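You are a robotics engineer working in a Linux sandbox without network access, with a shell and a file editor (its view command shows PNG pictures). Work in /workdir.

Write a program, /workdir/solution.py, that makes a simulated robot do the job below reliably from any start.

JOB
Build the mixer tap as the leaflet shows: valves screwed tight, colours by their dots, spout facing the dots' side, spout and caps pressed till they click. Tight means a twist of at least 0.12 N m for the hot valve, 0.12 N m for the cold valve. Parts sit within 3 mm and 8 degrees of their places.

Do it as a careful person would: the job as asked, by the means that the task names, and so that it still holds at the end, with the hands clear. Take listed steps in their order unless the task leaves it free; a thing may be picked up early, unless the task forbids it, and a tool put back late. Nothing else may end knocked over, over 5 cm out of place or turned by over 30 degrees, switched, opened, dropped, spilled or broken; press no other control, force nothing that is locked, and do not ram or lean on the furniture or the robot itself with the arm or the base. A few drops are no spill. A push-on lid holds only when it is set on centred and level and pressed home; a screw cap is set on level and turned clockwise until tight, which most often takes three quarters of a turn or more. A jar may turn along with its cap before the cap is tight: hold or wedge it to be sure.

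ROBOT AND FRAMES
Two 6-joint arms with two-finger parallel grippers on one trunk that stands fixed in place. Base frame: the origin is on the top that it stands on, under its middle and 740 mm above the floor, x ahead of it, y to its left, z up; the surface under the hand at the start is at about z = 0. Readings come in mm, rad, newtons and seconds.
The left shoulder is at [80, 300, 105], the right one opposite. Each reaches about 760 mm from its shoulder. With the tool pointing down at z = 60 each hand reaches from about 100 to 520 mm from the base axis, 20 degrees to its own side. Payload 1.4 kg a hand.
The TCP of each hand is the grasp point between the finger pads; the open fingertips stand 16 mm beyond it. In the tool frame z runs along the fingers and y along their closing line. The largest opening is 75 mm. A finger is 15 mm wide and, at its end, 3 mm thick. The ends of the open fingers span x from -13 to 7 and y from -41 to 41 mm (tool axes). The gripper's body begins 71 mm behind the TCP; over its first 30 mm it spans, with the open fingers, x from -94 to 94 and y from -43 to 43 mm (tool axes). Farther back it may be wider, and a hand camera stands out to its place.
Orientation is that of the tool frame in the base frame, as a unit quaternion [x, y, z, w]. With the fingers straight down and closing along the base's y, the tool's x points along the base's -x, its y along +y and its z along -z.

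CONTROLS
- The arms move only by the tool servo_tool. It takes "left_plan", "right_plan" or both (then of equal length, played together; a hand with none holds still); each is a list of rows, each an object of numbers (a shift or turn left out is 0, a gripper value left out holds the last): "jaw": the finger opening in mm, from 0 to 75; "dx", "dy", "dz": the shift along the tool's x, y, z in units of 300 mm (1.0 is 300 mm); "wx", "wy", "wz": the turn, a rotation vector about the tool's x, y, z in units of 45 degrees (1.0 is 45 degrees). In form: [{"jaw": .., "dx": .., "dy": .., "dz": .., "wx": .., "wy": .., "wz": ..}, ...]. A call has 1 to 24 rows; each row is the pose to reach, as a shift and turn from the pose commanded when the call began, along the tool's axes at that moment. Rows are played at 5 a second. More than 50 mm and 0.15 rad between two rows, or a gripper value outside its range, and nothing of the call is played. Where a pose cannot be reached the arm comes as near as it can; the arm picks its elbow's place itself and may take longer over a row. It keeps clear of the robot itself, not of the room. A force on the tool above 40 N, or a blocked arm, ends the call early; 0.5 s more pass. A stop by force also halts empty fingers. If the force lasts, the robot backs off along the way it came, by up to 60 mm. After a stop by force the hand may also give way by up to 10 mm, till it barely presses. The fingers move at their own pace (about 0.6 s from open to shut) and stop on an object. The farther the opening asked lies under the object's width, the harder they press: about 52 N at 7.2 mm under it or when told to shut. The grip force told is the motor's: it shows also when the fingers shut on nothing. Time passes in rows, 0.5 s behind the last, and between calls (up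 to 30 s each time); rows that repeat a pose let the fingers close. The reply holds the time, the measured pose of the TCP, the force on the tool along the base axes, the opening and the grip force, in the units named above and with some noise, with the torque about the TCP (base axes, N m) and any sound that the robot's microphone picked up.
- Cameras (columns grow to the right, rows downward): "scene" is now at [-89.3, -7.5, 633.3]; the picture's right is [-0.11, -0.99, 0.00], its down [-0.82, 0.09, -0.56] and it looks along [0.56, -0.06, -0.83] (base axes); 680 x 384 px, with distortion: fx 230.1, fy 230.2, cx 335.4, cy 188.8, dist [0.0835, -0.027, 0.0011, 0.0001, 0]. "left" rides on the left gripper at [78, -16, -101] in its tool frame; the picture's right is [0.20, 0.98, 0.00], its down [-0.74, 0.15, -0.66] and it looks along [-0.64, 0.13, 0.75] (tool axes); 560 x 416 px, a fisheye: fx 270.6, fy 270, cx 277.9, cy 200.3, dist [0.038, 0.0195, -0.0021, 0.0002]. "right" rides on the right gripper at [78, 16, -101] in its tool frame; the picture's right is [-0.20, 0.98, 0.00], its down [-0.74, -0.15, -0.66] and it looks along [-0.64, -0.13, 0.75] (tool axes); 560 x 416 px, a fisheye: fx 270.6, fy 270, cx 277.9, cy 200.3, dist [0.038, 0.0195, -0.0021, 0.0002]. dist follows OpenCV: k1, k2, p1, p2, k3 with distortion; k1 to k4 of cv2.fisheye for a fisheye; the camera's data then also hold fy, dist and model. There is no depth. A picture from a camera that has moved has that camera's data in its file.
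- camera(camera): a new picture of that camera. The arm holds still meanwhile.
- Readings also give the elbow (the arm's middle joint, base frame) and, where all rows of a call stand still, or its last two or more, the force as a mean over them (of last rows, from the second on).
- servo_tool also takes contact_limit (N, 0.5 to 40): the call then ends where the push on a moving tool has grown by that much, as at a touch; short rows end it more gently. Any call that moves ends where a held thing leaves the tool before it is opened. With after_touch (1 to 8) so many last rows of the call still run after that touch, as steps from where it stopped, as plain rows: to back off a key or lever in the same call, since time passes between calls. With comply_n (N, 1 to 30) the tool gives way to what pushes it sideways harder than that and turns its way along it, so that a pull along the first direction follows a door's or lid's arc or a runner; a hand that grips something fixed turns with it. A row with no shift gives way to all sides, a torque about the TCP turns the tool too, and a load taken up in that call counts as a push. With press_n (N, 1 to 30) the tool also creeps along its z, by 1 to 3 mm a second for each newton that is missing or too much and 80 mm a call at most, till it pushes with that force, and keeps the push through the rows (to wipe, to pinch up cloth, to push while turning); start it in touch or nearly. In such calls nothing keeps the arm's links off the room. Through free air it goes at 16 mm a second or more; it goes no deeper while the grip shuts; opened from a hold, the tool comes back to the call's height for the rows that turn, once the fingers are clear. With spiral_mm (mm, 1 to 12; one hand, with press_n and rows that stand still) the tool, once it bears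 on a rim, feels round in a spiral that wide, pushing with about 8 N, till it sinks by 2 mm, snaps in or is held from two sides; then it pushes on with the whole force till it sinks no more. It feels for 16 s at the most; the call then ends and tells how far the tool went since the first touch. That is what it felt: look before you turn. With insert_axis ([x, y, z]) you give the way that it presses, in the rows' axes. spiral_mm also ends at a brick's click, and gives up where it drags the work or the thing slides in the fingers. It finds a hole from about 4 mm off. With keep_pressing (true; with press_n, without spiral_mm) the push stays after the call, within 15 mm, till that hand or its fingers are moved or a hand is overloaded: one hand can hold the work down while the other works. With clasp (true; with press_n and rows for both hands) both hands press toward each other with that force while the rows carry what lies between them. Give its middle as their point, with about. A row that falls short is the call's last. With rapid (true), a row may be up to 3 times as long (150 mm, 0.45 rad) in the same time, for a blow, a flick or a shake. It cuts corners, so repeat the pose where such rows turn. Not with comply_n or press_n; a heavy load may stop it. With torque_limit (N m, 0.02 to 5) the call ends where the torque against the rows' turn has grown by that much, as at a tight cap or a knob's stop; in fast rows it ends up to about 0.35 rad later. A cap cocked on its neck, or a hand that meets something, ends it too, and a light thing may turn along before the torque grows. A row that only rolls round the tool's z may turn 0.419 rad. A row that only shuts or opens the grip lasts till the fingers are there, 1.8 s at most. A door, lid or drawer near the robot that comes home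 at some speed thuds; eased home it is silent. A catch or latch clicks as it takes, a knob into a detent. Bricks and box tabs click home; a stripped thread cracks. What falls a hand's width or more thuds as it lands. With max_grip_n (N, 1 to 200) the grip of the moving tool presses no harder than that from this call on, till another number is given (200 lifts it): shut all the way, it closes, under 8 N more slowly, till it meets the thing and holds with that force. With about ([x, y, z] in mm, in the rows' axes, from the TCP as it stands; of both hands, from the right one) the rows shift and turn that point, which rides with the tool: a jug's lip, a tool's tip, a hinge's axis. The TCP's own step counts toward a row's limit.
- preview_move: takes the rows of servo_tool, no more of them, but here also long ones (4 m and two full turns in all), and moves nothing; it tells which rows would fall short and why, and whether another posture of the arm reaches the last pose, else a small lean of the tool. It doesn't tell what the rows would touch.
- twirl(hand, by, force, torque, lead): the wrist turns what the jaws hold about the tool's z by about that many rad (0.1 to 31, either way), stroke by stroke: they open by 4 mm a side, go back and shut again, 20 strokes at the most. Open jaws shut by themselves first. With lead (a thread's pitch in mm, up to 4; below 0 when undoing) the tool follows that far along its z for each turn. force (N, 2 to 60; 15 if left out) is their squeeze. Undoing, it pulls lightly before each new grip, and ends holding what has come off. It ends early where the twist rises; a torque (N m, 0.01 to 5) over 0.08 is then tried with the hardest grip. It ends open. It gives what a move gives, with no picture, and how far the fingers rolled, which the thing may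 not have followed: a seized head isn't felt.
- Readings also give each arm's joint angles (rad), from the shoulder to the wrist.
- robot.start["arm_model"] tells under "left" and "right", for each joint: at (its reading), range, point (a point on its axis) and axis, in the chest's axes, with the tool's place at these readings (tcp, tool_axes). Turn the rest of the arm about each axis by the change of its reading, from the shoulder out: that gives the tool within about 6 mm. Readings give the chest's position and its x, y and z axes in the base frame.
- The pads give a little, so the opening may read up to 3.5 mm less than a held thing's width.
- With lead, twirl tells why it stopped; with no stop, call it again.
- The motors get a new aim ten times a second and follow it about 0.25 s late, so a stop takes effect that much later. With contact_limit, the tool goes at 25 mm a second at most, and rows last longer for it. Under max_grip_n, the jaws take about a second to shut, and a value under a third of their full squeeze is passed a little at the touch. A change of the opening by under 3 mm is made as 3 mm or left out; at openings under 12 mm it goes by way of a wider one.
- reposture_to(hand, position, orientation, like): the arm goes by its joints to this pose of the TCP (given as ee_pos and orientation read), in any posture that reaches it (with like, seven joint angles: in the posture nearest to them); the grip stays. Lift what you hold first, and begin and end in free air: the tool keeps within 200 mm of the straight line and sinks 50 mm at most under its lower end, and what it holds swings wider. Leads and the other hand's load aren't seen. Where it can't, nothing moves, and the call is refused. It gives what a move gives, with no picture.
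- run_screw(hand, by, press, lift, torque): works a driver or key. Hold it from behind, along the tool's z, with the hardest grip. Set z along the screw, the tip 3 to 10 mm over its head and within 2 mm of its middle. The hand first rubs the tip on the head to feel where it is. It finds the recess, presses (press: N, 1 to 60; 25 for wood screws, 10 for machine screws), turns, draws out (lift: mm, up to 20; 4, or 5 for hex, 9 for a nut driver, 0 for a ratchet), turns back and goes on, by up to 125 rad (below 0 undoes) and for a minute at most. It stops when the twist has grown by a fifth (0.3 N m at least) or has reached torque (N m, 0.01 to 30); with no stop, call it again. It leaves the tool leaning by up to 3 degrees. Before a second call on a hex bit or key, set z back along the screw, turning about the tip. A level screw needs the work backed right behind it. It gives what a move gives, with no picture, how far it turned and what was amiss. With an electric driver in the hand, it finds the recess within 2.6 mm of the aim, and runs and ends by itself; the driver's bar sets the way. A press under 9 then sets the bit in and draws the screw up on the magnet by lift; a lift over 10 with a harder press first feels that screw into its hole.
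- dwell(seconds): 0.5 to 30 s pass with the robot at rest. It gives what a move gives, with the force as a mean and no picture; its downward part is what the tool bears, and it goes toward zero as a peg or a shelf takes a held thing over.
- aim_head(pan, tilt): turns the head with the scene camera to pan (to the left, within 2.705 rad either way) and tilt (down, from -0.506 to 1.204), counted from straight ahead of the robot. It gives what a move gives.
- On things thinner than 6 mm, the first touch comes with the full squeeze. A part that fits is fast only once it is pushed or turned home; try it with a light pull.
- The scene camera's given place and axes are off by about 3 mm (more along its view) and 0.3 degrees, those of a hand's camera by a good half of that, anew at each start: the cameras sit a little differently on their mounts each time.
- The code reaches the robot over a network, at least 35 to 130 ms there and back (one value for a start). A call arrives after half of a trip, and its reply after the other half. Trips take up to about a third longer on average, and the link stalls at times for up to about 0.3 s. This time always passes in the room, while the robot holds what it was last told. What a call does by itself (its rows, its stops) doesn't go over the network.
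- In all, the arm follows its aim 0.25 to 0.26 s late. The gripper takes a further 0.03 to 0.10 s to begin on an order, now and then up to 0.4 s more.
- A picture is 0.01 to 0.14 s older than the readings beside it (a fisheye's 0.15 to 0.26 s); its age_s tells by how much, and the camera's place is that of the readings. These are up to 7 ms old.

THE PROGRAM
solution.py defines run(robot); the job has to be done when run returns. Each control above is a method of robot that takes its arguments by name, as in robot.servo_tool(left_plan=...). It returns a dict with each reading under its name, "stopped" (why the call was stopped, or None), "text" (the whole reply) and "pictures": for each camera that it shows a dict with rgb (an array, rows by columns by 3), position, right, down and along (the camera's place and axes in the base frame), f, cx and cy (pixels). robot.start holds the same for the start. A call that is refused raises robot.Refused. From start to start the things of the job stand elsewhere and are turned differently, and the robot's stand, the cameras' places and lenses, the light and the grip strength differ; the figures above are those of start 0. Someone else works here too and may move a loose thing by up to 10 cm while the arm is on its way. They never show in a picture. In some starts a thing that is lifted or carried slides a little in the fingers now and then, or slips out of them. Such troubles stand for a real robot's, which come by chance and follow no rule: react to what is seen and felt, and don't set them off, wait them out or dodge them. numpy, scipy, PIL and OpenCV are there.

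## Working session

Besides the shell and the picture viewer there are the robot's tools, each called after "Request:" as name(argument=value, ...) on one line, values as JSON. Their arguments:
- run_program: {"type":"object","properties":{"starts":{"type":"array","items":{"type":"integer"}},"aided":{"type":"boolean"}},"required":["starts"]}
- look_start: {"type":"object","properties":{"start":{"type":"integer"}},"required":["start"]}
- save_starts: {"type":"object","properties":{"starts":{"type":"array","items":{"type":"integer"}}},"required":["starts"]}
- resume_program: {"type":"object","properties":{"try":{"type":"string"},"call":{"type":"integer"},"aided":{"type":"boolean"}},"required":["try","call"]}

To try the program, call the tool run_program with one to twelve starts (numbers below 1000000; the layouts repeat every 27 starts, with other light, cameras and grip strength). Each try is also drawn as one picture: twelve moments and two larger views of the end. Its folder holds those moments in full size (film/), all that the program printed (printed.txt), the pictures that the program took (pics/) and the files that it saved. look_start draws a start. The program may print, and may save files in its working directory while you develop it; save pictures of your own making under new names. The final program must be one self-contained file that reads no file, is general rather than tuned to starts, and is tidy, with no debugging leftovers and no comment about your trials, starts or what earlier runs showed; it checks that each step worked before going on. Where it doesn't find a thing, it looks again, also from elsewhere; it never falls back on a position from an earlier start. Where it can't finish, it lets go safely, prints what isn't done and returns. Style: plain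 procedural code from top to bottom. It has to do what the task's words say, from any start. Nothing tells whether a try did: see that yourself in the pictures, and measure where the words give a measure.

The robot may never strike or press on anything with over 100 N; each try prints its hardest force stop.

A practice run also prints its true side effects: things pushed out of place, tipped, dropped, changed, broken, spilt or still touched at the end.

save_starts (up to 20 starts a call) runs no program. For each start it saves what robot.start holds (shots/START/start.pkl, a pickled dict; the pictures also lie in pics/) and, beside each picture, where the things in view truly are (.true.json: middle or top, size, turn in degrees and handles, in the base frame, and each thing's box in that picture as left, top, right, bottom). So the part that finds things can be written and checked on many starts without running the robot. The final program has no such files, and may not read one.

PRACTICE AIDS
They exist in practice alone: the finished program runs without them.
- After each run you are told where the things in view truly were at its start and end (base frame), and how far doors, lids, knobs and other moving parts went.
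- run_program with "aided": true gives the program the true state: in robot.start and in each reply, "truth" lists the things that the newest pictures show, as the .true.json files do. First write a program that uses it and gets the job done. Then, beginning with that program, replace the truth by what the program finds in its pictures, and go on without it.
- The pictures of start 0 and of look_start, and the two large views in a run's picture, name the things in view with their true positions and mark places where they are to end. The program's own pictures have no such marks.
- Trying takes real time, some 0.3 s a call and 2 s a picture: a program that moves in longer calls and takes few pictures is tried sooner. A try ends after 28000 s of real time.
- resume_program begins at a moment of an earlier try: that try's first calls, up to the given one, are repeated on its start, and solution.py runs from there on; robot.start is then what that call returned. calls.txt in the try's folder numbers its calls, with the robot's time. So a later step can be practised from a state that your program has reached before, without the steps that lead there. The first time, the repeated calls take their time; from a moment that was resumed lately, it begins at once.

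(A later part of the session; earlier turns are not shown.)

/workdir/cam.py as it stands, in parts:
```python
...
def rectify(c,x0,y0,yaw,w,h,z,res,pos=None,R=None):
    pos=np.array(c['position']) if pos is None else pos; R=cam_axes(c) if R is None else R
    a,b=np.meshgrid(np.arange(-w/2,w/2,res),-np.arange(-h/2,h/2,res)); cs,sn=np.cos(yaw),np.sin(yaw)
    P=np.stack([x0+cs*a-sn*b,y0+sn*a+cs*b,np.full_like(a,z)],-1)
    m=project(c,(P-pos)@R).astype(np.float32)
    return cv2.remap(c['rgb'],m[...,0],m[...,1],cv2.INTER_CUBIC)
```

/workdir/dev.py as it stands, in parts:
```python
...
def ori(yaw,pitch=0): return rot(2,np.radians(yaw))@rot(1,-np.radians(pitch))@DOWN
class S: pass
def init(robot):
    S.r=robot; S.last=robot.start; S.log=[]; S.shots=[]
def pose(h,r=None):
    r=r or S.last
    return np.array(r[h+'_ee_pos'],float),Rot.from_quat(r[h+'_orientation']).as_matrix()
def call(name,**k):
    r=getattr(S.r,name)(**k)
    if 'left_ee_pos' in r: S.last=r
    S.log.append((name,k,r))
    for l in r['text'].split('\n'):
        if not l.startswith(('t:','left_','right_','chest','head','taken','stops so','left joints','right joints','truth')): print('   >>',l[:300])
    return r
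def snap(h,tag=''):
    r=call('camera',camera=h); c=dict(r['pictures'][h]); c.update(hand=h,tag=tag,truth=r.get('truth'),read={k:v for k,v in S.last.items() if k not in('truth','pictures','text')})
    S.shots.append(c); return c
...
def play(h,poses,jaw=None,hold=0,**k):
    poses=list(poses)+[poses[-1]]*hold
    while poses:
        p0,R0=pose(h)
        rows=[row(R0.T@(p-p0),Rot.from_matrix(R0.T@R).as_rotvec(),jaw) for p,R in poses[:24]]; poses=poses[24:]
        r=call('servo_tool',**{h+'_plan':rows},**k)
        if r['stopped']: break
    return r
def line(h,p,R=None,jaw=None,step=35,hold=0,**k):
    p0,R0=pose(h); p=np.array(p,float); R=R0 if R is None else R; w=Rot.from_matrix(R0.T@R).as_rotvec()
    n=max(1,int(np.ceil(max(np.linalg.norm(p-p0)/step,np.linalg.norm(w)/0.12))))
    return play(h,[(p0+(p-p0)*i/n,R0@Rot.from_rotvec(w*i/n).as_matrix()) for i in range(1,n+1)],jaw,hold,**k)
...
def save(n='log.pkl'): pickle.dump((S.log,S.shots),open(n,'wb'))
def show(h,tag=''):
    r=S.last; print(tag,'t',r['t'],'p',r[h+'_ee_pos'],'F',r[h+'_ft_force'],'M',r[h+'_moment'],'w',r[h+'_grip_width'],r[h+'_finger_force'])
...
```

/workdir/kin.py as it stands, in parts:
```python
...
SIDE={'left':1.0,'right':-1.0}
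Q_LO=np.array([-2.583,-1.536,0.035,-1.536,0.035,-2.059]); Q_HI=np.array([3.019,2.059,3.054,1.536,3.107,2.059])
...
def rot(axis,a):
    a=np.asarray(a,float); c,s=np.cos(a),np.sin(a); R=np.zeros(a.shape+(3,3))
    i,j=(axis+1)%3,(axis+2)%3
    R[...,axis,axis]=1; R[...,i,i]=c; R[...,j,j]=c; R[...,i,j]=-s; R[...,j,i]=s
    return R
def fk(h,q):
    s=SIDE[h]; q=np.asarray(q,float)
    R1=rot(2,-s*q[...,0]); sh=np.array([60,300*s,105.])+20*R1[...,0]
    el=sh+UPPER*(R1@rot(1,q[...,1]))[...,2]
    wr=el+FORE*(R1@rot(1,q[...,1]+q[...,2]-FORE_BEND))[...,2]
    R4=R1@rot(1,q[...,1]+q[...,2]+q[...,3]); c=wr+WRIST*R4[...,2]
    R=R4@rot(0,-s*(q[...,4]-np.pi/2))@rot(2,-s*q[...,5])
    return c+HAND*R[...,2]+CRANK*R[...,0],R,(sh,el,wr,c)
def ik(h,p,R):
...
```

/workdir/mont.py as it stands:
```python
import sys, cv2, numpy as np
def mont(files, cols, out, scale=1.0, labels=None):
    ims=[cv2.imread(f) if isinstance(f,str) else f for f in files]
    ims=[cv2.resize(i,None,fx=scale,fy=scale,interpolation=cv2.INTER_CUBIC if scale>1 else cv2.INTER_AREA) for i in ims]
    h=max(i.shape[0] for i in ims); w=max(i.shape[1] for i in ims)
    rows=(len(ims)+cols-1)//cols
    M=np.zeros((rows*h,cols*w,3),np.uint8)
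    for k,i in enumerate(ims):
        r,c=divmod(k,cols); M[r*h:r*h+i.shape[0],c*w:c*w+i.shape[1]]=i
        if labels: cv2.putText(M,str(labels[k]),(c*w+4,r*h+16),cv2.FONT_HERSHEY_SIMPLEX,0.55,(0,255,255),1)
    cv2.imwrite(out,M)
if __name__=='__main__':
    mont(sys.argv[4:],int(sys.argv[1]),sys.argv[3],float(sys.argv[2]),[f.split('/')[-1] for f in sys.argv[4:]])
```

View /workdir/v/a.png

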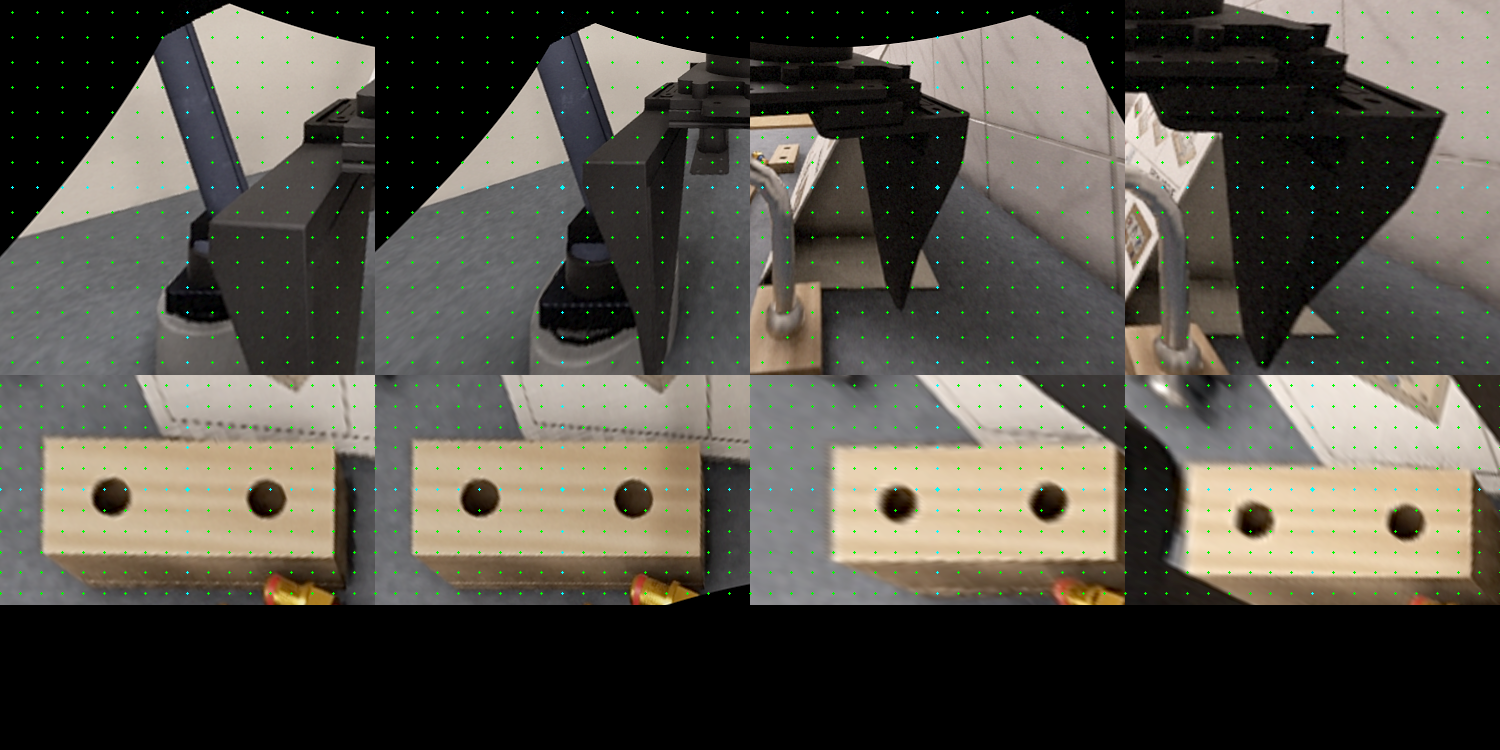

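```bash
cd /workdir
cat > plan0.py <<'E'
def solid(centre, half, R=np.eye(3), radius=0.0):
    return np.asarray(centre, float), np.asarray(half, float), np.asarray(R, float), float(radius)
def unit(v):
    v=np.asarray(v,float); return v/np.linalg.norm(v,axis=-1,keepdims=True)
def frame_along(z):
    z=unit(z); x=unit(np.cross([0,1,0] if abs(z[1])<0.9 else [1,0,0],z)); return np.c_[x,np.cross(z,x),z]
def rod(a,b,r):
    a,b=np.asarray(a,float),np.asarray(b,float)
    return solid((a+b)/2,[0,0,np.linalg.norm(b-a)/2],frame_along(b-a),r)
def solid_distance(s,P):
    c,h,R,r=s; q=np.abs((P-c)@R)-h
    flat=np.hypot(np.maximum(q[...,0],0),np.maximum(q[...,1],0))+np.minimum(np.maximum(q[...,0],q[...,1]),0)-r
    return np.hypot(np.maximum(flat,0),np.maximum(q[...,2],0))+np.minimum(np.maximum(flat,q[...,2]),0)
def finger_balls():
    out=[]
    for z,r,back,n in [(14.5,1.5,-11,4),(9,2,-18,5),(2,2.5,-25,5),(-6,3.5,-33,5),(-15,5,-42,4),(-26,7,-54,4),(-38,10,-74,4),(-52,14,-99,4)]:
        out+=[(x,r,z,r) for x in np.linspace(5-r,back+r,n)]
    return np.array(out)
FINGER=finger_balls()
def tool_balls(h,jaw):
    s=SIDE[h]
    f=FINGER+[0,jaw/2,0,0]
    body=[(x,y,-72,12) for x in (-90,-65,-37,-9) for y in(-39,-13,13,39)]+[(-44,0,z,31) for z in(-100,-125,-150,-175)]+[(-86,0,-95,18)]
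    body+=[(85,-17*s,-105,18)]+[(85-d,-17*s*(1-d/130),-105-d*.15,7) for d in(22,36,50,64,78,92)]
    return np.vstack([f,f*[1,-1,1,1],body])
def arm_balls(h,q):
    p,R,(sh,el,wr,c)=fk(h,q); along=unit(c-wr); side=rot(2,-SIDE[h]*q[...,0])[...,1]; out=np.cross(along,side)
    bend=unit(el-sh); fore=(rot(2,-SIDE[h]*q[...,0])@rot(1,q[...,1]+q[...,2]))[...,2]; knee=wr-245*fore
    B=[(sh+t*(el-sh),36) for t in(.2,.4,.6,.8,1)]+[(knee+t*(wr-knee),34) for t in(0,.2,.4,.6,.8)]+[(wr,42),(wr+35*along,34),(c+55*out,34),(c+78*out,34)]
    return p,R,np.stack([b[0] for b in B],-2),np.array([b[1] for b in B],float)
POST=[rod([0,0,0],[0,0,35],50),rod([0,0,0],[0,0,110],38),rod([-3,0,100],[-180,0,640],22)]
def mount(h): return [rod([60,300*SIDE[h],0],[60,300*SIDE[h],135],48),solid([60,300*SIDE[h],2],[36,100,2])]
def clearance(h,q,jaw,solids,load=None,slack=0.02,floor=True):
    q=np.atleast_2d(q); p,R,A,ar=arm_balls(h,q)
    tb=tool_balls(h,jaw)
    if load is not None: tb=np.vstack([tb,load])
    T=p[:,None]+tb[:,:3]@R.transpose(0,2,1); tr=tb[:,3]+slack*np.linalg.norm(tb[:,:3],axis=1)
    P=np.concatenate([T,A],1); r=np.r_[tr,ar+3]
    d=P[...,2]-r if floor else np.full(P.shape[:2],200.)
    lo,hi=P.min(1)-80,P.max(1)+80
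    for s in solids:
        ext=np.abs(s[2])@(s[1]+[s[3],s[3],0]); k=np.nonzero(((lo<s[0]+ext)&(hi>s[0]-ext)).all(1))[0]
        if len(k): d[k]=np.minimum(d[k],solid_distance(s,P[k])-r)
    n=len(tb)
    for s in mount(h): d[:,:n]=np.minimum(d[:,:n],solid_distance(s,T)-tr)
    k=2*len(FINGER); own=np.linalg.norm(T[:,k:,None]-A[:,None,:8],axis=-1)-tr[k:,None]-ar[:8]
    return np.minimum(d.min(1),own.min((1,2)))
def arm_solids(h,q,jaw):
    p,R,A,ar=arm_balls(h,q)
    return mount(h)+[rod(A[0],A[4],40),rod(A[5],A[10],42),rod(A[10],A[13],45),solid(p+R@[-46,0,-90],[54,jaw/2+32,106],R),rod(p+R@[0,0,-115],p+R@[104,-17*SIDE[h],-105],22)]+[solid(a,[0,0,40],radius=40) for a in A[[4,5,10,13]]]
REACH=np.array([600,550,450,260,200,130.])
def joint_line(a,b,step=12):
    n=int(np.ceil(np.abs((b-a)*REACH).sum()*.6/step))+1
    return a+np.linspace(0,1,n+1)[:,None]*(b-a)
def plan_path(h,q0,q1,jaw,solids,load=None,margin=14,slack=.02,rng=np.random.default_rng(0)):
    ends=np.array([q0,q1]); c=clearance(h,ends,jaw,solids,load,slack)
    def free(Q):
        gap=np.linalg.norm((Q[:,None]-ends)*REACH,axis=-1)
        need=np.minimum(margin,(c-1.5+.12*gap).min(1))
        return clearance(h,Q,jaw,solids,load,slack)>=need
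    def edge(a,b): return free(joint_line(a,b)).all()
    if edge(q0,q1): return [q0,q1]
    lo,hi=np.maximum(Q_LO+.05,ends.min(0)-.9),np.minimum(Q_HI-.05,ends.max(0)+.9)
    trees=[([q0],[-1]),([q1],[-1])]
    def grow(tree,goal,limit):
        i=np.argmin(np.linalg.norm((np.array(tree[0])-goal)*REACH,axis=1)); Q=joint_line(tree[0][i],goal)
        ok=free(Q[:limit]); n=len(ok) if ok.all() else np.argmin(ok)-1
        if n<2: return False,None
        tree[0].append(Q[n-1]); tree[1].append(i); return n==len(Q),Q[n-1]
    for it in range(600):
        a,b=trees[it%2],trees[1-it%2]
        goal=rng.uniform(lo,hi) if it%3 else np.clip(a[0][rng.integers(len(a[0]))]+rng.normal(0,.2,6),lo,hi)
        _,new=grow(a,goal,25)
        if new is None or not grow(b,new,999)[0]: continue
        halves=[]
        for nodes,parent in trees:
            i,chain=len(nodes)-1,[]
            while i>=0: chain.append(nodes[i]); i=parent[i]
            halves.append(chain)
        path=halves[0][::-1]+halves[1][1:]
        for _ in range(40):
            if len(path)<3: break
            i,j=np.sort(rng.choice(len(path)-1,2,replace=False)); u=path[i]+rng.random()*(path[i+1]-path[i]); v=path[j]+rng.random()*(path[j+1]-path[j])
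            if edge(u,v): path=path[:i+1]+[u,v]+path[j+1:]
        short=[path[0]]; i=0
        while i<len(path)-1:
            i=next((j for j in range(len(path)-1,i+1,-1) if edge(path[i],path[j])),i+1); short.append(path[i])
        return short
    return None
def path_poses(h,path):
    out=[]
    for a,b in zip(path[:-1],path[1:]):
        for n in range(1,300):
            P,Rs,_=fk(h,a+np.linspace(0,1,n+1)[:,None]*(b-a))
            if np.linalg.norm(np.diff(P,axis=0),axis=1).max()<40 and Rot.from_matrix(Rs[:-1].transpose(0,2,1)@Rs[1:]).magnitude().max()<0.125: break
        out+=list(zip(P[1:],Rs[1:]))+[(P[-1],Rs[-1])]
    return out
def board_solids(o,B):
    return [solid(o+[0,0,7.5],[135,55,7.5],B),solid(o+[0,0,25],[100,26,11],B)]+[rod(o+B@[x,0,30],o+B@[x,0,61.5],19) for x in(-75,0,75)]
def leaflet_solids(o,B):
    return [solid(o+B@[0,-29+9,133-4],[210,10,150],B@rot(0,-.468)),solid(o+B@[0,50,100],[210,47,100],B)]
def spout_solids(o,B):
    pts=[[0,47,20]]+[[0,47*np.cos(a),112+47*np.sin(a)] for a in np.linspace(0,np.pi,7)]+[[0,-47,82]]
    pts=o+np.array(pts)@B.T
    return [rod(a,b,11) for a,b in zip(pts[:-1],pts[1:])]+[rod(o+B@[0,47,20],o+B@[0,47,43],16)]
def stand_solids(o,B):
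    return [solid(o+B@[0,47,13],[30,30,13],B),solid(o+B@[0,-20,3.5],[20,42,3.5],B),rod(o+B@[0,-47,0],o+B@[0,-47,82],8)]
E
cat > dev2.py <<'E'
def rzd(a): return rot(2,np.radians(a))
def world_from_truth(T,board=None):
    W={}; sp=[t for t in T if t['name']=='spout'][0]; B=rzd(sp['yaw']); o=np.array(sp['centre'])*[1,1,0]
    W['spout']=spout_solids(o+B@[0,-2.5,0],B); W['stand']=stand_solids(o+B@[0,-2.5,0],B)
    b=o-B@[200,105,0]
    if board is not None: b=np.array([board[0],board[1],0.]); S.B=rzd(board[2])
    else: S.B=B
    S.b=b; W['board']=board_solids(b,S.B); W['block']=[solid(b+B@[-238,76,20],[70,28,20],B)]
    W['wall']=[solid(b+B@[0,580,400],[2000,100,600],B)]; W['post']=POST
    for i,t in enumerate(T):
        c=np.array(t['centre'])
        if t['name']=='tap leaflet': W['leaflet']=leaflet_solids(c*[1,1,0],rzd(t['yaw']))
        elif 'valve' in t['name'] and 'cover' not in t['name']:
            a=(rzd(t['yaw'])@rot(1,np.radians(t['tilt'])))[:,2]; W[t['name']]=[rod(c-35*a,c,12),rod(c,c+35*a,6)]
        elif t['name']!='spout': W[t['name']+str(i)]=[rod(c*[1,1,0],c*[1,1,2],t['size'][0]/2)]
    S.W=W
def qof(h): return np.delete(S.last[h+'_joint angles'],2)
def obst(h,skip=()):
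    o='left' if h=='right' else 'right'
    return [s for k,v in S.W.items() if k not in skip for s in v]+arm_solids(o,qof(o),S.last[o+'_grip_width'])
def goq(h,q,jaw=None,load=None,skip=(),slack=.02):
    t=time.process_time(); path=plan_path(h,qof(h),np.array(q,float),max(jaw or 0,S.last[h+'_grip_width']),obst(h,skip),load,slack=slack)
    if path is None: print('NO PATH',q); return None
    return play(h,path_poses(h,path),jaw,1)
def go(h,p,R,**k):
    q,room=ik(h,np.array(p,float),R)
    if room<0.01: print('unreachable',p,q); return None
    return goq(h,q,**k)
def settle(h,p,R,n=2):
    for _ in range(n): line(h,p,R,hold=2)
PARK=np.array([0,-.9,1.7,1.0,1.57,0])
E
cat > t7.py <<'E'
exec(open('kin.py').read()); exec(open('cam.py').read()); exec(open('dev.py').read()); exec(open('plan0.py').read()); exec(open('dev2.py').read())
import json
def load(i,board=None):
    T={}
    for c in ['scene','left','right']:
        for t in json.load(open(f'/workdir/shots/{i}/pics/000_{c}.true.json'))['things']: T[(t['name'],tuple(t['centre']))]=t
    S.last=pickle.load(open(f'shots/{i}/start.pkl','rb')); S.T=list(T.values()); world_from_truth(S.T,board)
if __name__=='__main__':
  from mont import mont
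  ims=[]
  for i in range(27):
    load(i); c=S.last['pictures']['scene']
    out=[]
    for h in SIDE:
        t=time.time(); p=plan_path(h,qof(h),PARK,75,obst(h),slack=.05); out.append((h,clearance(h,[qof(h),PARK],75,obst(h)).round(),p and len(p),round(time.time()-t,1)))
    print(i,out)
    ims.append(rectify(c,*(S.b+S.B@[0,60,0])[:2],np.arctan2(S.B[1,0],S.B[0,0]),760,330,15,2.8)[:,:,::-1].copy())
    for x,y in [(-75,-41),(75,-41),(-275,76),(-201,76)]: cv2.drawMarker(ims[-1],(int((x+380)/2.8),int((225-y)/2.8)),(0,255,0),0,5)
  mont(ims,5,'v/a.png',1,range(27))
E
python3 t7.py
```

```text
0 [('left', array([67., 99.]), 2, 0.0), ('right', array([16., 99.]), 2, 0.0)]
1 [('left', array([86., 99.]), 2, 0.0), ('right', array([31., 99.]), 2, 0.0)]
2 [('left', array([58., 99.]), 2, 0.0), ('right', array([ 3., 99.]), 2, 0.0)]
3 [('left', array([106.,  99.]), 2, 0.0), ('right', array([-11.,  99.]), 4, 0.3)]
4 [('left', array([100.,  99.]), 2, 0.0), ('right', array([36., 99.]), 2, 0.0)]
5 [('left', array([60., 99.]), 2, 0.0), ('right', array([-6., 99.]), 2, 0.0)]
6 [('left', array([66., 99.]), 2, 0.0), ('right', array([-3., 99.]), 2, 0.0)]
7 [('left', array([86., 99.]), 2, 0.0), ('right', array([-22.,  99.]), 2, 0.0)]
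8 [('left', array([32., 99.]), 2, 0.0), ('right', array([53., 99.]), 2, 0.0)]
9 [('left', array([77., 99.]), 2, 0.0), ('right', array([31., 99.]), 2, 0.0)]
10 [('left', array([77., 99.]), 2, 0.0), ('right', array([22., 99.]), 2, 0.0)]
11 [('left', array([54., 99.]), 2, 0.0), ('right', array([ 6., 99.]), 2, 0.0)]
12 [('left', array([19., 99.]), 2, 0.0), ('right', array([106.,  99.]), 2, 0.0)]
13 [('left', array([92., 99.]), 2, 0.0), ('right', array([ 8., 99.]), 3, 0.1)]
14 [('left', array([94., 99.]), 2, 0.0), ('right', array([15., 99.]), 2, 0.0)]
15 [('left', array([81., 99.]), 2, 0.0), ('right', array([17., 99.]), 3, 0.1)]
16 [('left', array([52., 99.]), 2, 0.0), ('right', array([100.,  99.]), 2, 0.0)]
17 [('left', array([94., 99.]), 2, 0.0), ('right', array([-34.,  99.]), 4, 0.1)]
18 [('left', array([87., 99.]), 2, 0.0), ('right', array([-16.,  99.]), 2, 0.0)]
19 [('left', array([44., 99.]), 2, 0.0), ('right', array([101.,  99.]), 2, 0.0)]
20 [('left', array([69., 99.]), 2, 0.0), ('right', array([17., 99.]), 2, 0.0)]
21 [('left', array([101.,  99.]), 2, 0.0), ('right', array([-9., 99.]), 3, 0.1)]
22 [('left', array([96., 99.]), 2, 0.0), ('right', array([26., 99.]), 2, 0.0)]
23 [('left', array([66., 99.]), 2, 0.0), ('right', array([100.,  99.]), 2, 0.0)]
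24 [('left', array([105.,  99.]), 2, 0.0), ('right', array([-24.,  65.]), 5, 0.1)]
25 [('left', array([88., 99.]), 2, 0.0), ('right', array([ 8., 99.]), 2, 0.0)]
26 [('left', array([73., 99.]), 2, 0.0), ('right', array([15., 99.]), 2, 0.0)]
```

View /workdir/v/a.png

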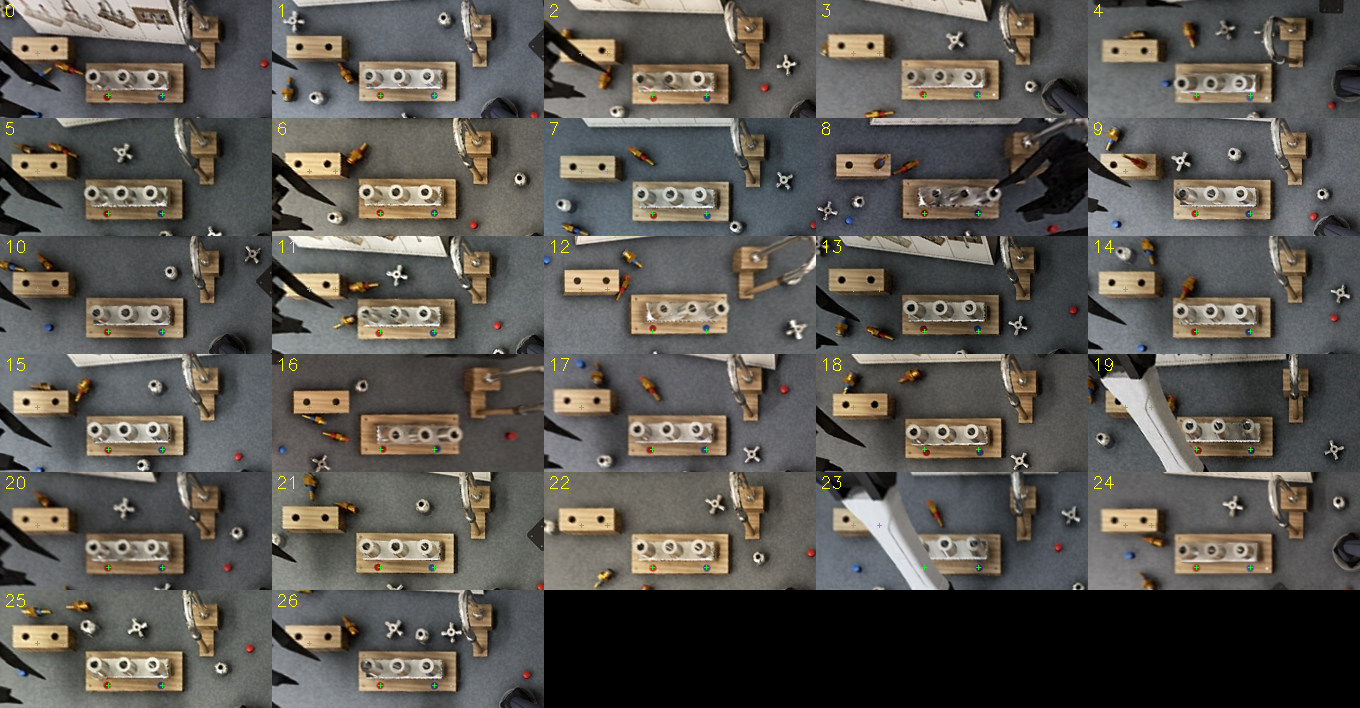

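```bash
cd /workdir; cat >> dev2.py <<'E'
def tr(name,r=None,near=None):
    T=[t for t in (r or S.log[-1][2]).get('truth',[]) if t['name']==name]
    if near is not None: T.sort(key=lambda t:np.linalg.norm(np.array(t['centre'][:2])-near[:2]))
    if not T: return None
    t=T[0]; return np.array(t['centre']),(rzd(t['yaw'])@rot(1,np.radians(t['tilt'])))[:,2],t
def ptr(name,near=None):
    t=tr(name,near=near); print('   truth',name,t and (t[2]['centre'],t[2]['yaw'],t[2]['tilt']))
def low_grasp(G,R,gap=1.5,gx=-3):
    low=min((R@[x,0,16])[2] for x in(-12,6)); gz=(G[2]-gap+low-R[2,0]*gx)/R[2,2]
    return G-R@[gx,0,gz]
def grip(h,jaw=0,**k):
    r=call('servo_tool',**{h+'_plan':[dict(jaw=jaw)]*3},**k); show(h,'grip'); return r
E
cat > e1.py <<'E'
def plan_valve(h,name,sock,verbose=False):
    c,a,_=tr(name,dict(truth=S.T)); e=-a; yaw=np.degrees(np.arctan2(e[1],e[0])); out=[]
    for th in (45,42,38,-25,-30):
        R=ori(yaw if th>0 else yaw+180,th); G=c+a*(29-35); p=low_grasp(G,R); q,room=ik(h,p,R)
        cl=clearance(h,q,38,obst(h,[name]),slack=0)[0]
        if verbose: print(th,p,room,cl)
        if room<.03 or cl<0: continue
        o=R.T@(c-35*a-p); ax=R.T@a
        R0=Rot.align_vectors([[0,0,1]],[a])[0].as_matrix()@R
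        for y in range(0,360,10):
            R1=rzd(y)@R0; P=sock+np.array([[0,0,20],[0,0,-7]])-R1@o; q1,rm=ik(h,P,np.array([R1,R1])); c1=clearance(h,q1,24,obst(h,[name]),slack=0.02).min()
            if rm.min()>.05:
                if verbose: print('   ',y,(R1[:,2]*-1).round(2),rm.min().round(2),c1.round(1))
                out.append((min(c1,4)+min(rm.min(),.3)*5+abs(th)/10,p,R,R1,o))
    return max(out,key=lambda o:o[0])
def run(robot):
    init(robot); S.T=robot.start['truth']; world_from_truth(S.T,(363.7,149.2,-135.5)); h='left'
    goq('right',PARK)
    sock=S.b+S.B@[75,0,61]
    _,p,R,R1,o=plan_valve(h,'cold valve',sock)
    go(h,p+[0,0,45],R,jaw=38); snap(h,'pre'); line(h,p+[0,0,8],R,hold=2); settle(h,p,R,1); show(h); snap(h,'at')
    grip(h,0,max_grip_n=30); ptr('cold valve'); line(h,p+[0,0,60],R); snap(h,'held'); show(h); ptr('cold valve')
    c,a,_=tr('cold valve'); pp,RR=pose(h); print('in hand',RR.T@(c-35*a-pp),RR.T@a,'planned',o,R1.T@[0,0,1])
    del S.W['cold valve']; load=np.array([[*(o+s*R1[2]),r] for s,r in[(8,10),(25,13),(45,7),(64,6)]])
    P=sock-R1@o
    go(h,P+[0,0,20],R1,load=load); settle(h,P+[0,0,8],R1); snap(h,'above'); show(h); ptr('cold valve'); print('want',sock+[0,0,43])
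    c,a,_=tr('cold valve'); P=P+(sock+[0,0,43]-(c-35*a+[0,0,35])); settle(h,P+[0,0,3],R1); snap(h,'above'); ptr('cold valve')
    for z in (0,-3,-6,-9):
        line(h,P+[0,0,z],R1,hold=1); show(h,z); ptr('cold valve')
    snap(h,'in')
    grip(h,40); snap(h,'released'); ptr('cold valve')
    line(h,pose(h)[0]-R1[:,2]*50); snap(h,'back'); ptr('cold valve')
    save()
E
python3 - <<'E'
exec(open('/workdir/t7.py').read().split("if __name__")[0]); exec(open('/workdir/e1.py').read())
load(0,(363.7,149.2,-135.5)); print(plan_valve('left','cold valve',S.b+S.B@[75,0,61],True))
E
cat kin.py cam.py dev.py plan0.py dev2.py e1.py > solution.py
```

```text
45 [562.   317.48  17.06] -0.10920774128217037 -10.14466094067268
42 [562.   317.89  17.41] -0.05864200123911756 -8.934872479078635
38 [562.   318.47  17.8 ] -0.011402237393731252 -7.478256545912416
-25 [562.   325.94  21.07] 0.05212533985037915 -22.226712105385346
-30 [562.   324.91  21.36] 0.014486341778315204 -26.626933041053427
Traceback (most recent call last):
  File "<stdin>", line 2, in <module>
  File "<string>", line 15, in plan_valve
ValueError: max() iterable argument is empty
```

```bash
cd /workdir; python3 - <<'E'
exec(open('/workdir/t7.py').read().split("if __name__")[0]); exec(open('/workdir/e1.py').read())
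for i in range(27):
    load(i); out=[]
    for h in SIDE: S.last[h+'_joint angles']=list(np.insert(PARK,2,0))
    for h in SIDE:
      for n,x in(('hot valve',-75),('cold valve',75)):
        try: o=plan_valve(h,n,S.b+S.B@[x,0,61]); out.append((h,n,round(o[0],1)))
        except ValueError: pass
    print(i,S.b.round(),out)
load(22); S.last['right_joint angles']=list(np.insert(PARK,2,0)); plan_valve('left','hot valve',S.b+S.B@[-75,0,61],True)
E
```

```text
0 [362. 147.   0.] []
1 [256. 112.   0.] []
2 [327. 183.   0.] []
3 [256. 183.   0.] [('left', 'hot valve', 9.7)]
4 [360.  -2.   0.] []
5 [362. 147.   0.] []
6 [362. 147.   0.] []
7 [327. 112.   0.] [('left', 'hot valve', 9.7), ('left', 'cold valve', 10.0)]
8 [ 383. -239.    0.] [('left', 'hot valve', np.float64(9.5))]
9 [291. 147.   0.] []
10 [256. 112.   0.] [('left', 'cold valve', np.float64(9.3))]
11 [327. 183.   0.] [('left', 'hot valve', 10.0), ('left', 'cold valve', 8.5)]
12 [ 383. -239.    0.] [('right', 'cold valve', 10.0)]
13 [327. 112.   0.] [('left', 'hot valve', 10.0)]
14 [327. 112.   0.] []
15 [327. 112.   0.] [('left', 'hot valve', 10.0)]
16 [440.   2.   0.] [('left', 'hot valve', 10.0), ('right', 'hot valve', 10.0)]
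17 [327. 112.   0.] []
18 [327. 112.   0.] []
19 [252. 260.   0.] [('left', 'cold valve', 9.3)]
20 [362. 147.   0.] [('left', 'cold valve', 8.0)]
21 [291.  77.   0.] []
22 [327. 112.   0.] [('left', 'hot valve', 10.0), ('left', 'cold valve', 9.3)]
23 [252. 310.   0.] [('left', 'cold valve', 9.7)]
24 [256. 253.   0.] [('left', 'cold valve', np.float64(7.8))]
25 [327. 112.   0.] []
26 [291. 147.   0.] []
45 [313.74 278.29  17.06] 0.6383585786005999 2.8284271247461223
    150 [0.12 0.79 0.6 ] 0.26 8.8
    160 [-0.01  0.8   0.6 ] 0.51 8.8
    170 [-0.15  0.78  0.6 ] 0.33 8.8
    280 [-0.68 -0.41  0.6 ] 0.26 -9.7
    290 [-0.6  -0.52  0.6 ] 0.56 -9.7
    300 [-0.5  -0.62  0.6 ] 0.31 -9.7
    310 [-0.39 -0.7   0.6 ] 0.09 -9.7
42 [313.89 277.9   17.41] 0.6606249753337421 2.7875437541133046
    150 [0.13 0.82 0.56] 0.24 7.6
    160 [-0.01  0.83  0.56] 0.52 7.6
    170 [-0.16  0.81  0.56] 0.34 7.6
    280 [-0.71 -0.43  0.56] 0.27 -13.7
    290 [-0.63 -0.54  0.56] 0.56 -13.7
    300 [-0.52 -0.64  0.56] 0.3 -13.7
    310 [-0.4  -0.73  0.56] 0.06 -13.7
38 [314.09 277.36  17.8 ] 0.6756051818872035 2.721169818724249
    150 [0.14 0.86 0.5 ] 0.22 6.1
    160 [-0.02  0.87  0.5 ] 0.5 6.1
    170 [-0.17  0.85  0.5 ] 0.34 6.1
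    280 [-0.74 -0.45  0.5 ] 0.27 -18.9
    290 [-0.65 -0.57  0.5 ] 0.49 -18.2
    300 [-0.55 -0.67  0.5 ] 0.28 -16.2
-25 [316.77 270.38  21.07] 0.44177318412798217 2.416007334906684
    160 [-0.02  0.96  0.29] 0.27 11.4
    170 [-0.18  0.94  0.29] 0.29 11.4
    180 [-0.34  0.89  0.29] 0.4 11.4
    190 [-0.49  0.82  0.29] 0.42 11.4
    200 [-0.63  0.72  0.29] 0.31 11.4
    210 [-0.74  0.6   0.29] 0.24 11.4
    220 [-0.84  0.46  0.29] 0.21 11.4
    230 [-0.9   0.31  0.29] 0.2 11.4
    240 [-0.94  0.15  0.29] 0.23 11.4
    250 [-0.96 -0.02  0.29] 0.3 10.6
    260 [-0.94 -0.18  0.29] 0.39 -2.5
    270 [-0.89 -0.34  0.29] 0.44 -7.5
    280 [-0.82 -0.49  0.29] 0.31 -24.6
    290 [-0.72 -0.63  0.29] 0.26 -24.6
-30 [316.4  271.35  21.36] 0.5008033425408862 2.549038105676665
    160 [-0.02  0.93  0.37] 0.35 11.6
    170 [-0.18  0.91  0.37] 0.38 11.6
    180 [-0.33  0.87  0.37] 0.48 11.6
    190 [-0.48  0.79  0.37] 0.5 11.6
    200 [-0.61  0.7   0.37] 0.39 11.6
    210 [-0.72  0.58  0.37] 0.33 11.6
    220 [-0.81  0.45  0.37] 0.29 11.6
    230 [-0.88  0.3   0.37] 0.29 11.6
    240 [-0.92  0.15  0.37] 0.32 11.6
    250 [-0.93 -0.02  0.37] 0.38 11.6
    260 [-0.91 -0.18  0.37] 0.47 9.7
    270 [-0.87 -0.33  0.37] 0.51 -3.7
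    280 [-0.79 -0.48  0.37] 0.4 -19.3
    290 [-0.7  -0.61  0.37] 0.35 -27.2
    300 [-0.58 -0.72  0.37] 0.1 -10.9
```

```bash
cd /workdir; python3 - <<'E'
s=open('e1.py').read()
s=s[:s.index('def run')]+'''def run(robot):
    init(robot); S.T=robot.start['truth']; world_from_truth(S.T); h='left'; N='hot valve'
    goq('right',PARK)
    sock=S.b+S.B@[-75,0,61]
    _,p,R,R1,o=plan_valve(h,N,sock)
    go(h,p+[0,0,45],R,jaw=42); snap(h,'pre'); line(h,p+[0,0,10],R,hold=2); snap(h,'pre2'); line(h,p-[0,0,10],R,step=3,contact_limit=6); show(h,'touch'); print(p); snap(h,'at')
    line(h,pose(h)[0]+[0,0,2],R,hold=1); show(h)
    grip(h,0,max_grip_n=30); ptr(N); line(h,p+[0,0,60],R); snap(h,'held'); show(h); ptr(N)
    c,a,_=tr(N); pp,RR=pose(h); print('in hand',RR.T@(c-35*a-pp),RR.T@a,'planned',o,R1.T@[0,0,1])
    del S.W[N]; load=np.array([[*(o+s*R1[2]),r] for s,r in[(8,10),(25,13),(45,7),(64,6)]])
    P=sock-R1@o
    go(h,P+[0,0,20],R1,load=load); settle(h,P+[0,0,12],R1); snap(h,'above'); show(h); ptr(N); print('want',sock+[0,0,47])
    for dz in (12,4):
        c,a,_=tr(N); pp,RR=pose(h); dR=Rot.align_vectors([[0,0,1]],[a])[0].as_matrix(); R1=dR@RR
        P=sock+dR@(pp-(c-35*a)); settle(h,P+[0,0,4],R1); snap(h,'above'); ptr(N)
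    for z in (0,-3,-6,-9):
        line(h,P+[0,0,z],R1,hold=1); show(h,z); ptr(N)
    snap(h,'in')
    grip(h,40); snap(h,'released'); ptr(N)
    line(h,pose(h)[0]-R1[:,2]*50); snap(h,'back'); ptr(N)
    save()
'''
open('e1.py','w').write(s)
E
cat kin.py cam.py dev.py plan0.py dev2.py e1.py > solution.py
cat > last.py <<'E'
import sys,glob,pickle
from mont import mont
d=sorted(glob.glob('runs/*_start*'))[-1] if len(sys.argv)<2 or sys.argv[1]=='-' else glob.glob(f'runs/{sys.argv[1]}*')[0]
L,S=pickle.load(open(d+'/log.pkl','rb'))
I=[int(a) for a in sys.argv[2:]] or range(len(S))
crop=lambda im: im[::-1,::-1,::-1][70:390,100:480].copy() if im.shape[0]==416 else im[32:352,150:530,::-1].copy()
mont([crop(S[i]['rgb']) for i in I],4,'v/a.png',1.0,[f'{i} {S[i]["tag"]}' for i in I])
E
```

```text
(no output)
```

Request:
run_program(starts=[22], aided=true)

```text
start 22: the program ran to its end; ended at 34 s after 31 calls; force stops 0; side effects: none; picture: runs/008_start22/film.png
truly, at the start (base frame, mm): valve cover middle [639.0, 321.0, 13.0], turned 62.0 degrees; cross handle middle [468.0, 494.0, 9.0], turned -2.0 degrees; valve cover middle [160.0, -34.0, 13.0], turned 105.0 degrees; cross handle middle [354.0, -54.0, 9.0], turned -161.0 degrees; hot valve middle [315.0, 275.0, 11.0], turned 111.0 degrees; index cap middle [69.0, -149.0, 6.0], turned 7.0 degrees; cold valve middle [431.0, 318.0, 11.0], turned 84.0 degrees; index cap middle [611.0, 450.0, 6.0], turned -106.0 degrees; spout middle [260.0, -104.0, 88.0], turned -135.0 degrees; tap leaflet middle [593.0, -114.0, 133.0], turned -131.0 degrees
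truly, at the end (base frame, mm): valve cover middle [639.0, 321.0, 13.0], turned 62.0 degrees; cross handle middle [468.0, 494.0, 9.0], turned -2.0 degrees; valve cover middle [160.0, -34.0, 13.0], turned 105.0 degrees; cross handle middle [354.0, -54.0, 9.0], turned -161.0 degrees; hot valve middle [378.0, 166.0, 82.0], turned 108.0 degrees; index cap middle [69.0, -149.0, 6.0], turned 7.0 degrees; cold valve middle [431.0, 318.0, 11.0], turned 84.0 degrees; index cap middle [611.0, 450.0, 6.0], turned -106.0 degrees; spout middle [260.0, -104.0, 88.0], turned -135.0 degrees; tap leaflet middle [593.0, -114.0, 133.0], turned -131.0 degrees
   >> stopped in row 4 (left hand): the force on the tool changed by as much as was asked; the commanded pose now lies on the row's line, as far along as the tool got
touch t 9.6 p [313.0, 278.7, 22.9] F [0.4, 0.9, 0.6] M [0.04, 0.05, -0.01] w 42.0 0.5
[313.74 278.29  17.06]
 t 10.6 p [313.4, 278.7, 25.3] F [-2.8, 0.2, -0.5] M [-0.08, -0.06, -0.05] w 42.0 0.0
grip t 12.6 p [313.0, 279.2, 25.1] F [-0.2, 0.3, 0.6] M [0.0, 0.03, -0.02] w 24.1 26.6
   truth hot valve ([314.0, 274.0, 11.0], 114.0, 98)
 t 13.6 p [311.5, 278.5, 77.0] F [-0.3, 0.1, -3.2] M [-0.03, -0.06, 0.0] w 24.1 26.4
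   truth hot valve ([313.0, 274.0, 62.0], 112.0, 98)
in hand [-20.83   0.33  34.94] [ 0.8  -0.02 -0.6 ] planned [-26.16   0.    27.84] [ 0.8 -0.  -0.6]
 t 22.3 p [380.2, 171.0, 110.9] F [-0.6, -0.2, -1.0] M [0.05, 0.0, 0.03] w 24.1 26.6
   truth hot valve ([384.0, 158.0, 106.0], 87.0, 4)
want [380.21 164.7  108.  ]
   truth hot valve ([379.0, 164.0, 101.0], 86.0, 7)
   truth hot valve ([380.0, 165.0, 100.0], 86.0, 14)
0 t 28.4 p [376.7, 177.4, 102.8] F [1.3, 0.1, 0.7] M [0.03, 0.0, 0.0] w 24.1 26.6
   truth hot valve ([378.0, 165.0, 97.0], 86.0, 14)
-3 t 29.3 p [377.3, 176.6, 101.3] F [-2.6, -0.4, 0.6] M [0.03, -0.04, 0.01] w 24.1 26.0
   truth hot valve ([379.0, 163.0, 95.0], 85.0, 13)
-6 t 30.3 p [377.2, 175.3, 100.4] F [-0.9, -0.3, 3.4] M [0.05, 0.05, 0.01] w 24.1 26.0
   truth hot valve ([379.0, 162.0, 95.0], 86.0, 13)
-9 t 31.3 p [377.8, 173.9, 96.9] F [0.0, -1.3, 2.4] M [-0.08, 0.01, 0.01] w 24.1 25.6
   truth hot valve ([379.0, 160.0, 92.0], 86.0, 13)
grip t 32.7 p [377.8, 177.5, 91.3] F [-0.7, -1.4, 0.1] M [-0.09, 0.0, -0.02] w 40.2 0.1
   truth hot valve ([378.0, 166.0, 82.0], 108.0, 0)
   truth hot valve ([378.0, 166.0, 82.0], 108.0, 0)
```

```bash
cd /workdir; python3 last.py; cat $(ls -d runs/*_start* | tail -1)/printed.txt | head -20
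```

```text
   >> stopped in row 4 (left hand): the force on the tool changed by as much as was asked; the commanded pose now lies on the row's line, as far along as the tool got
touch t 9.6 p [313.0, 278.7, 22.9] F [0.4, 0.9, 0.6] M [0.04, 0.05, -0.01] w 42.0 0.5
[313.74 278.29  17.06]
 t 10.6 p [313.4, 278.7, 25.3] F [-2.8, 0.2, -0.5] M [-0.08, -0.06, -0.05] w 42.0 0.0
grip t 12.6 p [313.0, 279.2, 25.1] F [-0.2, 0.3, 0.6] M [0.0, 0.03, -0.02] w 24.1 26.6
   truth hot valve ([314.0, 274.0, 11.0], 114.0, 98)
 t 13.6 p [311.5, 278.5, 77.0] F [-0.3, 0.1, -3.2] M [-0.03, -0.06, 0.0] w 24.1 26.4
   truth hot valve ([313.0, 274.0, 62.0], 112.0, 98)
in hand [-20.83   0.33  34.94] [ 0.8  -0.02 -0.6 ] planned [-26.16   0.    27.84] [ 0.8 -0.  -0.6]
 t 22.3 p [380.2, 171.0, 110.9] F [-0.6, -0.2, -1.0] M [0.05, 0.0, 0.03] w 24.1 26.6
   truth hot valve ([384.0, 158.0, 106.0], 87.0, 4)
want [380.21 164.7  108.  ]
   truth hot valve ([379.0, 164.0, 101.0], 86.0, 7)
   truth hot valve ([380.0, 165.0, 100.0], 86.0, 14)
0 t 28.4 p [376.7, 177.4, 102.8] F [1.3, 0.1, 0.7] M [0.03, 0.0, 0.0] w 24.1 26.6
   truth hot valve ([378.0, 165.0, 97.0], 86.0, 14)
-3 t 29.3 p [377.3, 176.6, 101.3] F [-2.6, -0.4, 0.6] M [0.03, -0.04, 0.01] w 24.1 26.0
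   truth hot valve ([379.0, 163.0, 95.0], 85.0, 13)
-6 t 30.3 p [377.2, 175.3, 100.4] F [-0.9, -0.3, 3.4] M [0.05, 0.05, 0.01] w 24.1 26.0
   truth hot valve ([379.0, 162.0, 95.0], 86.0, 13)
```

View /workdir/v/a.png

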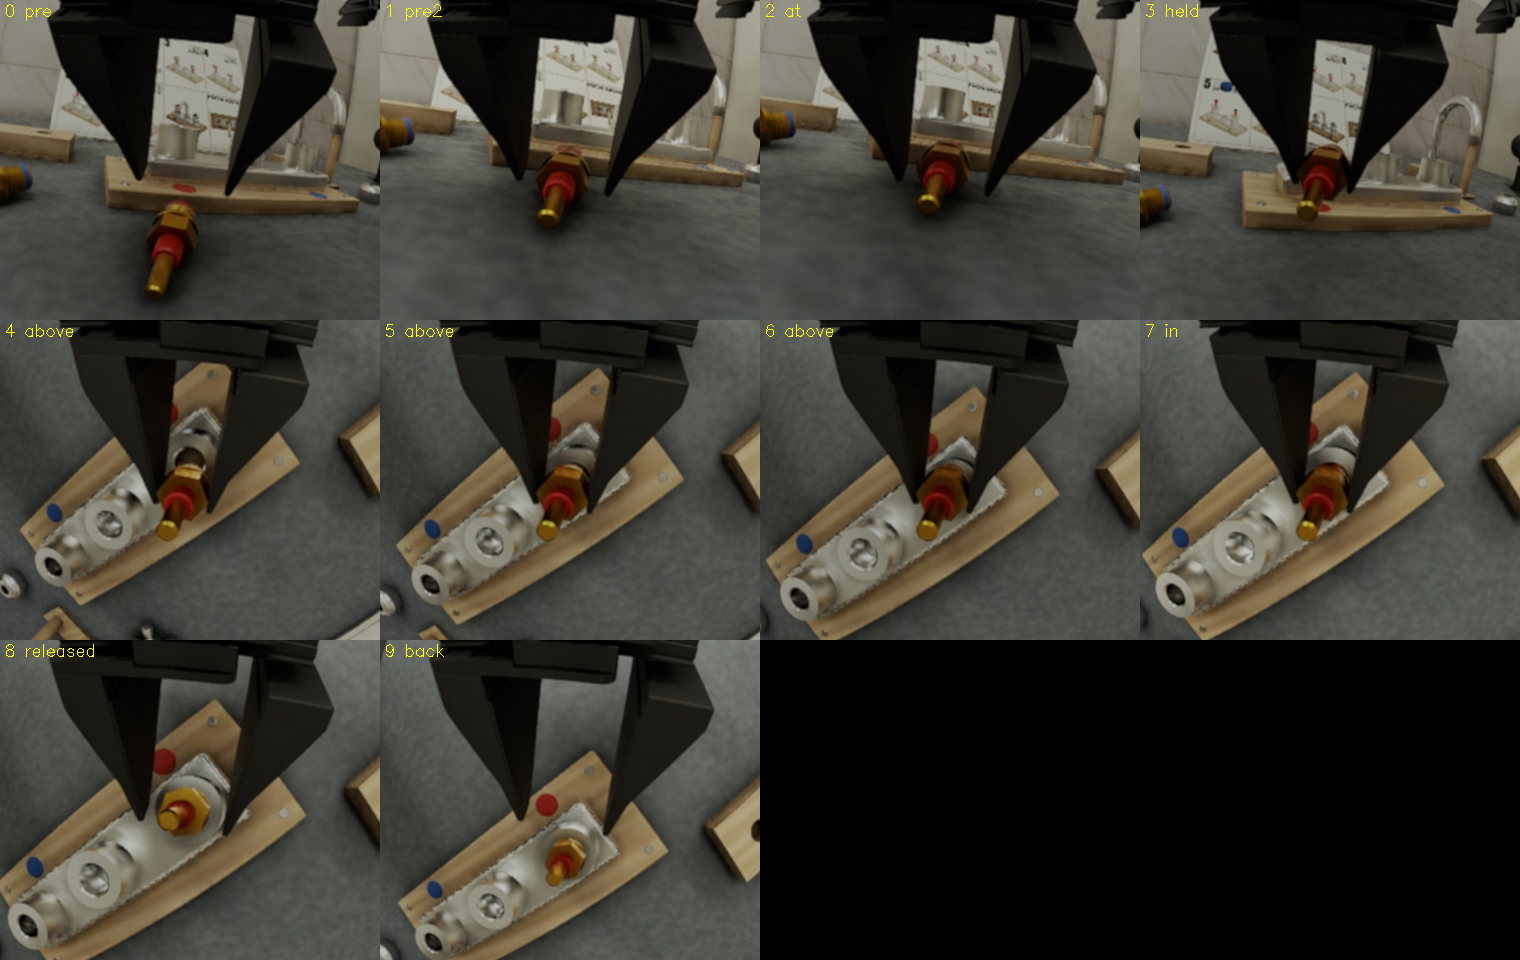

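```bash
cd /workdir; cat > e2.py <<'E'
def best_R(h,p,jaw,skip=(),pitches=(0,),yaws=range(-180,180,10),load=None,lift=25):
    out=[]
    for pt in pitches:
        for y in yaws:
            R=ori(y,pt); q,room=ik(h,np.array([p,p+[0,0,lift]]),np.array([R,R]))
            if room.min()>.03: out.append((min(clearance(h,q,jaw,obst(h,skip),load).min(),8)-abs(q[0,5])*3,y,pt))
    print(max(out)); return ori(*max(out)[1:])
def run(robot):
    init(robot); h='left'; N='hot valve'
    S.last=call('dwell',seconds=.5)
    T=pickle.load(open('/workdir/T22.pkl','rb')); world_from_truth([t for t in T if t['name']!=N])
    c=np.array([378,166,82.]); S.W[N]=[rod(c-[0,0,20],c+[0,0,35],6)]
    p=c+[0,0,-13+16]; R=best_R(h,p,40,[N],lift=45); p=p+R[:,0]*3
    go(h,p+[0,0,45],R,jaw=45); snap(h,'pre'); settle(h,p,R); snap(h,'at'); show(h)
    for k in range(8):
        r=call('twirl',hand=h,by=4,lead=1.5,force=15,torque=0.2); show(h,'tw'); print([(k,v) for k,v in r.items() if k not in robot.start and k!='truth'], np.round(qof(h),2)); snap(h,'tw'); ptr(N)
    save()
E
python3 - <<'E'
exec(open('/workdir/t7.py').read().split("if __name__")[0])
load(22); pickle.dump(S.T,open('T22.pkl','wb'))
E
cat kin.py cam.py dev.py plan0.py dev2.py e2.py > solution.py; tail -2 runs/008_start22/calls.txt
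```

```text
30 33.8 s servo_tool
31 33.8 s camera
```

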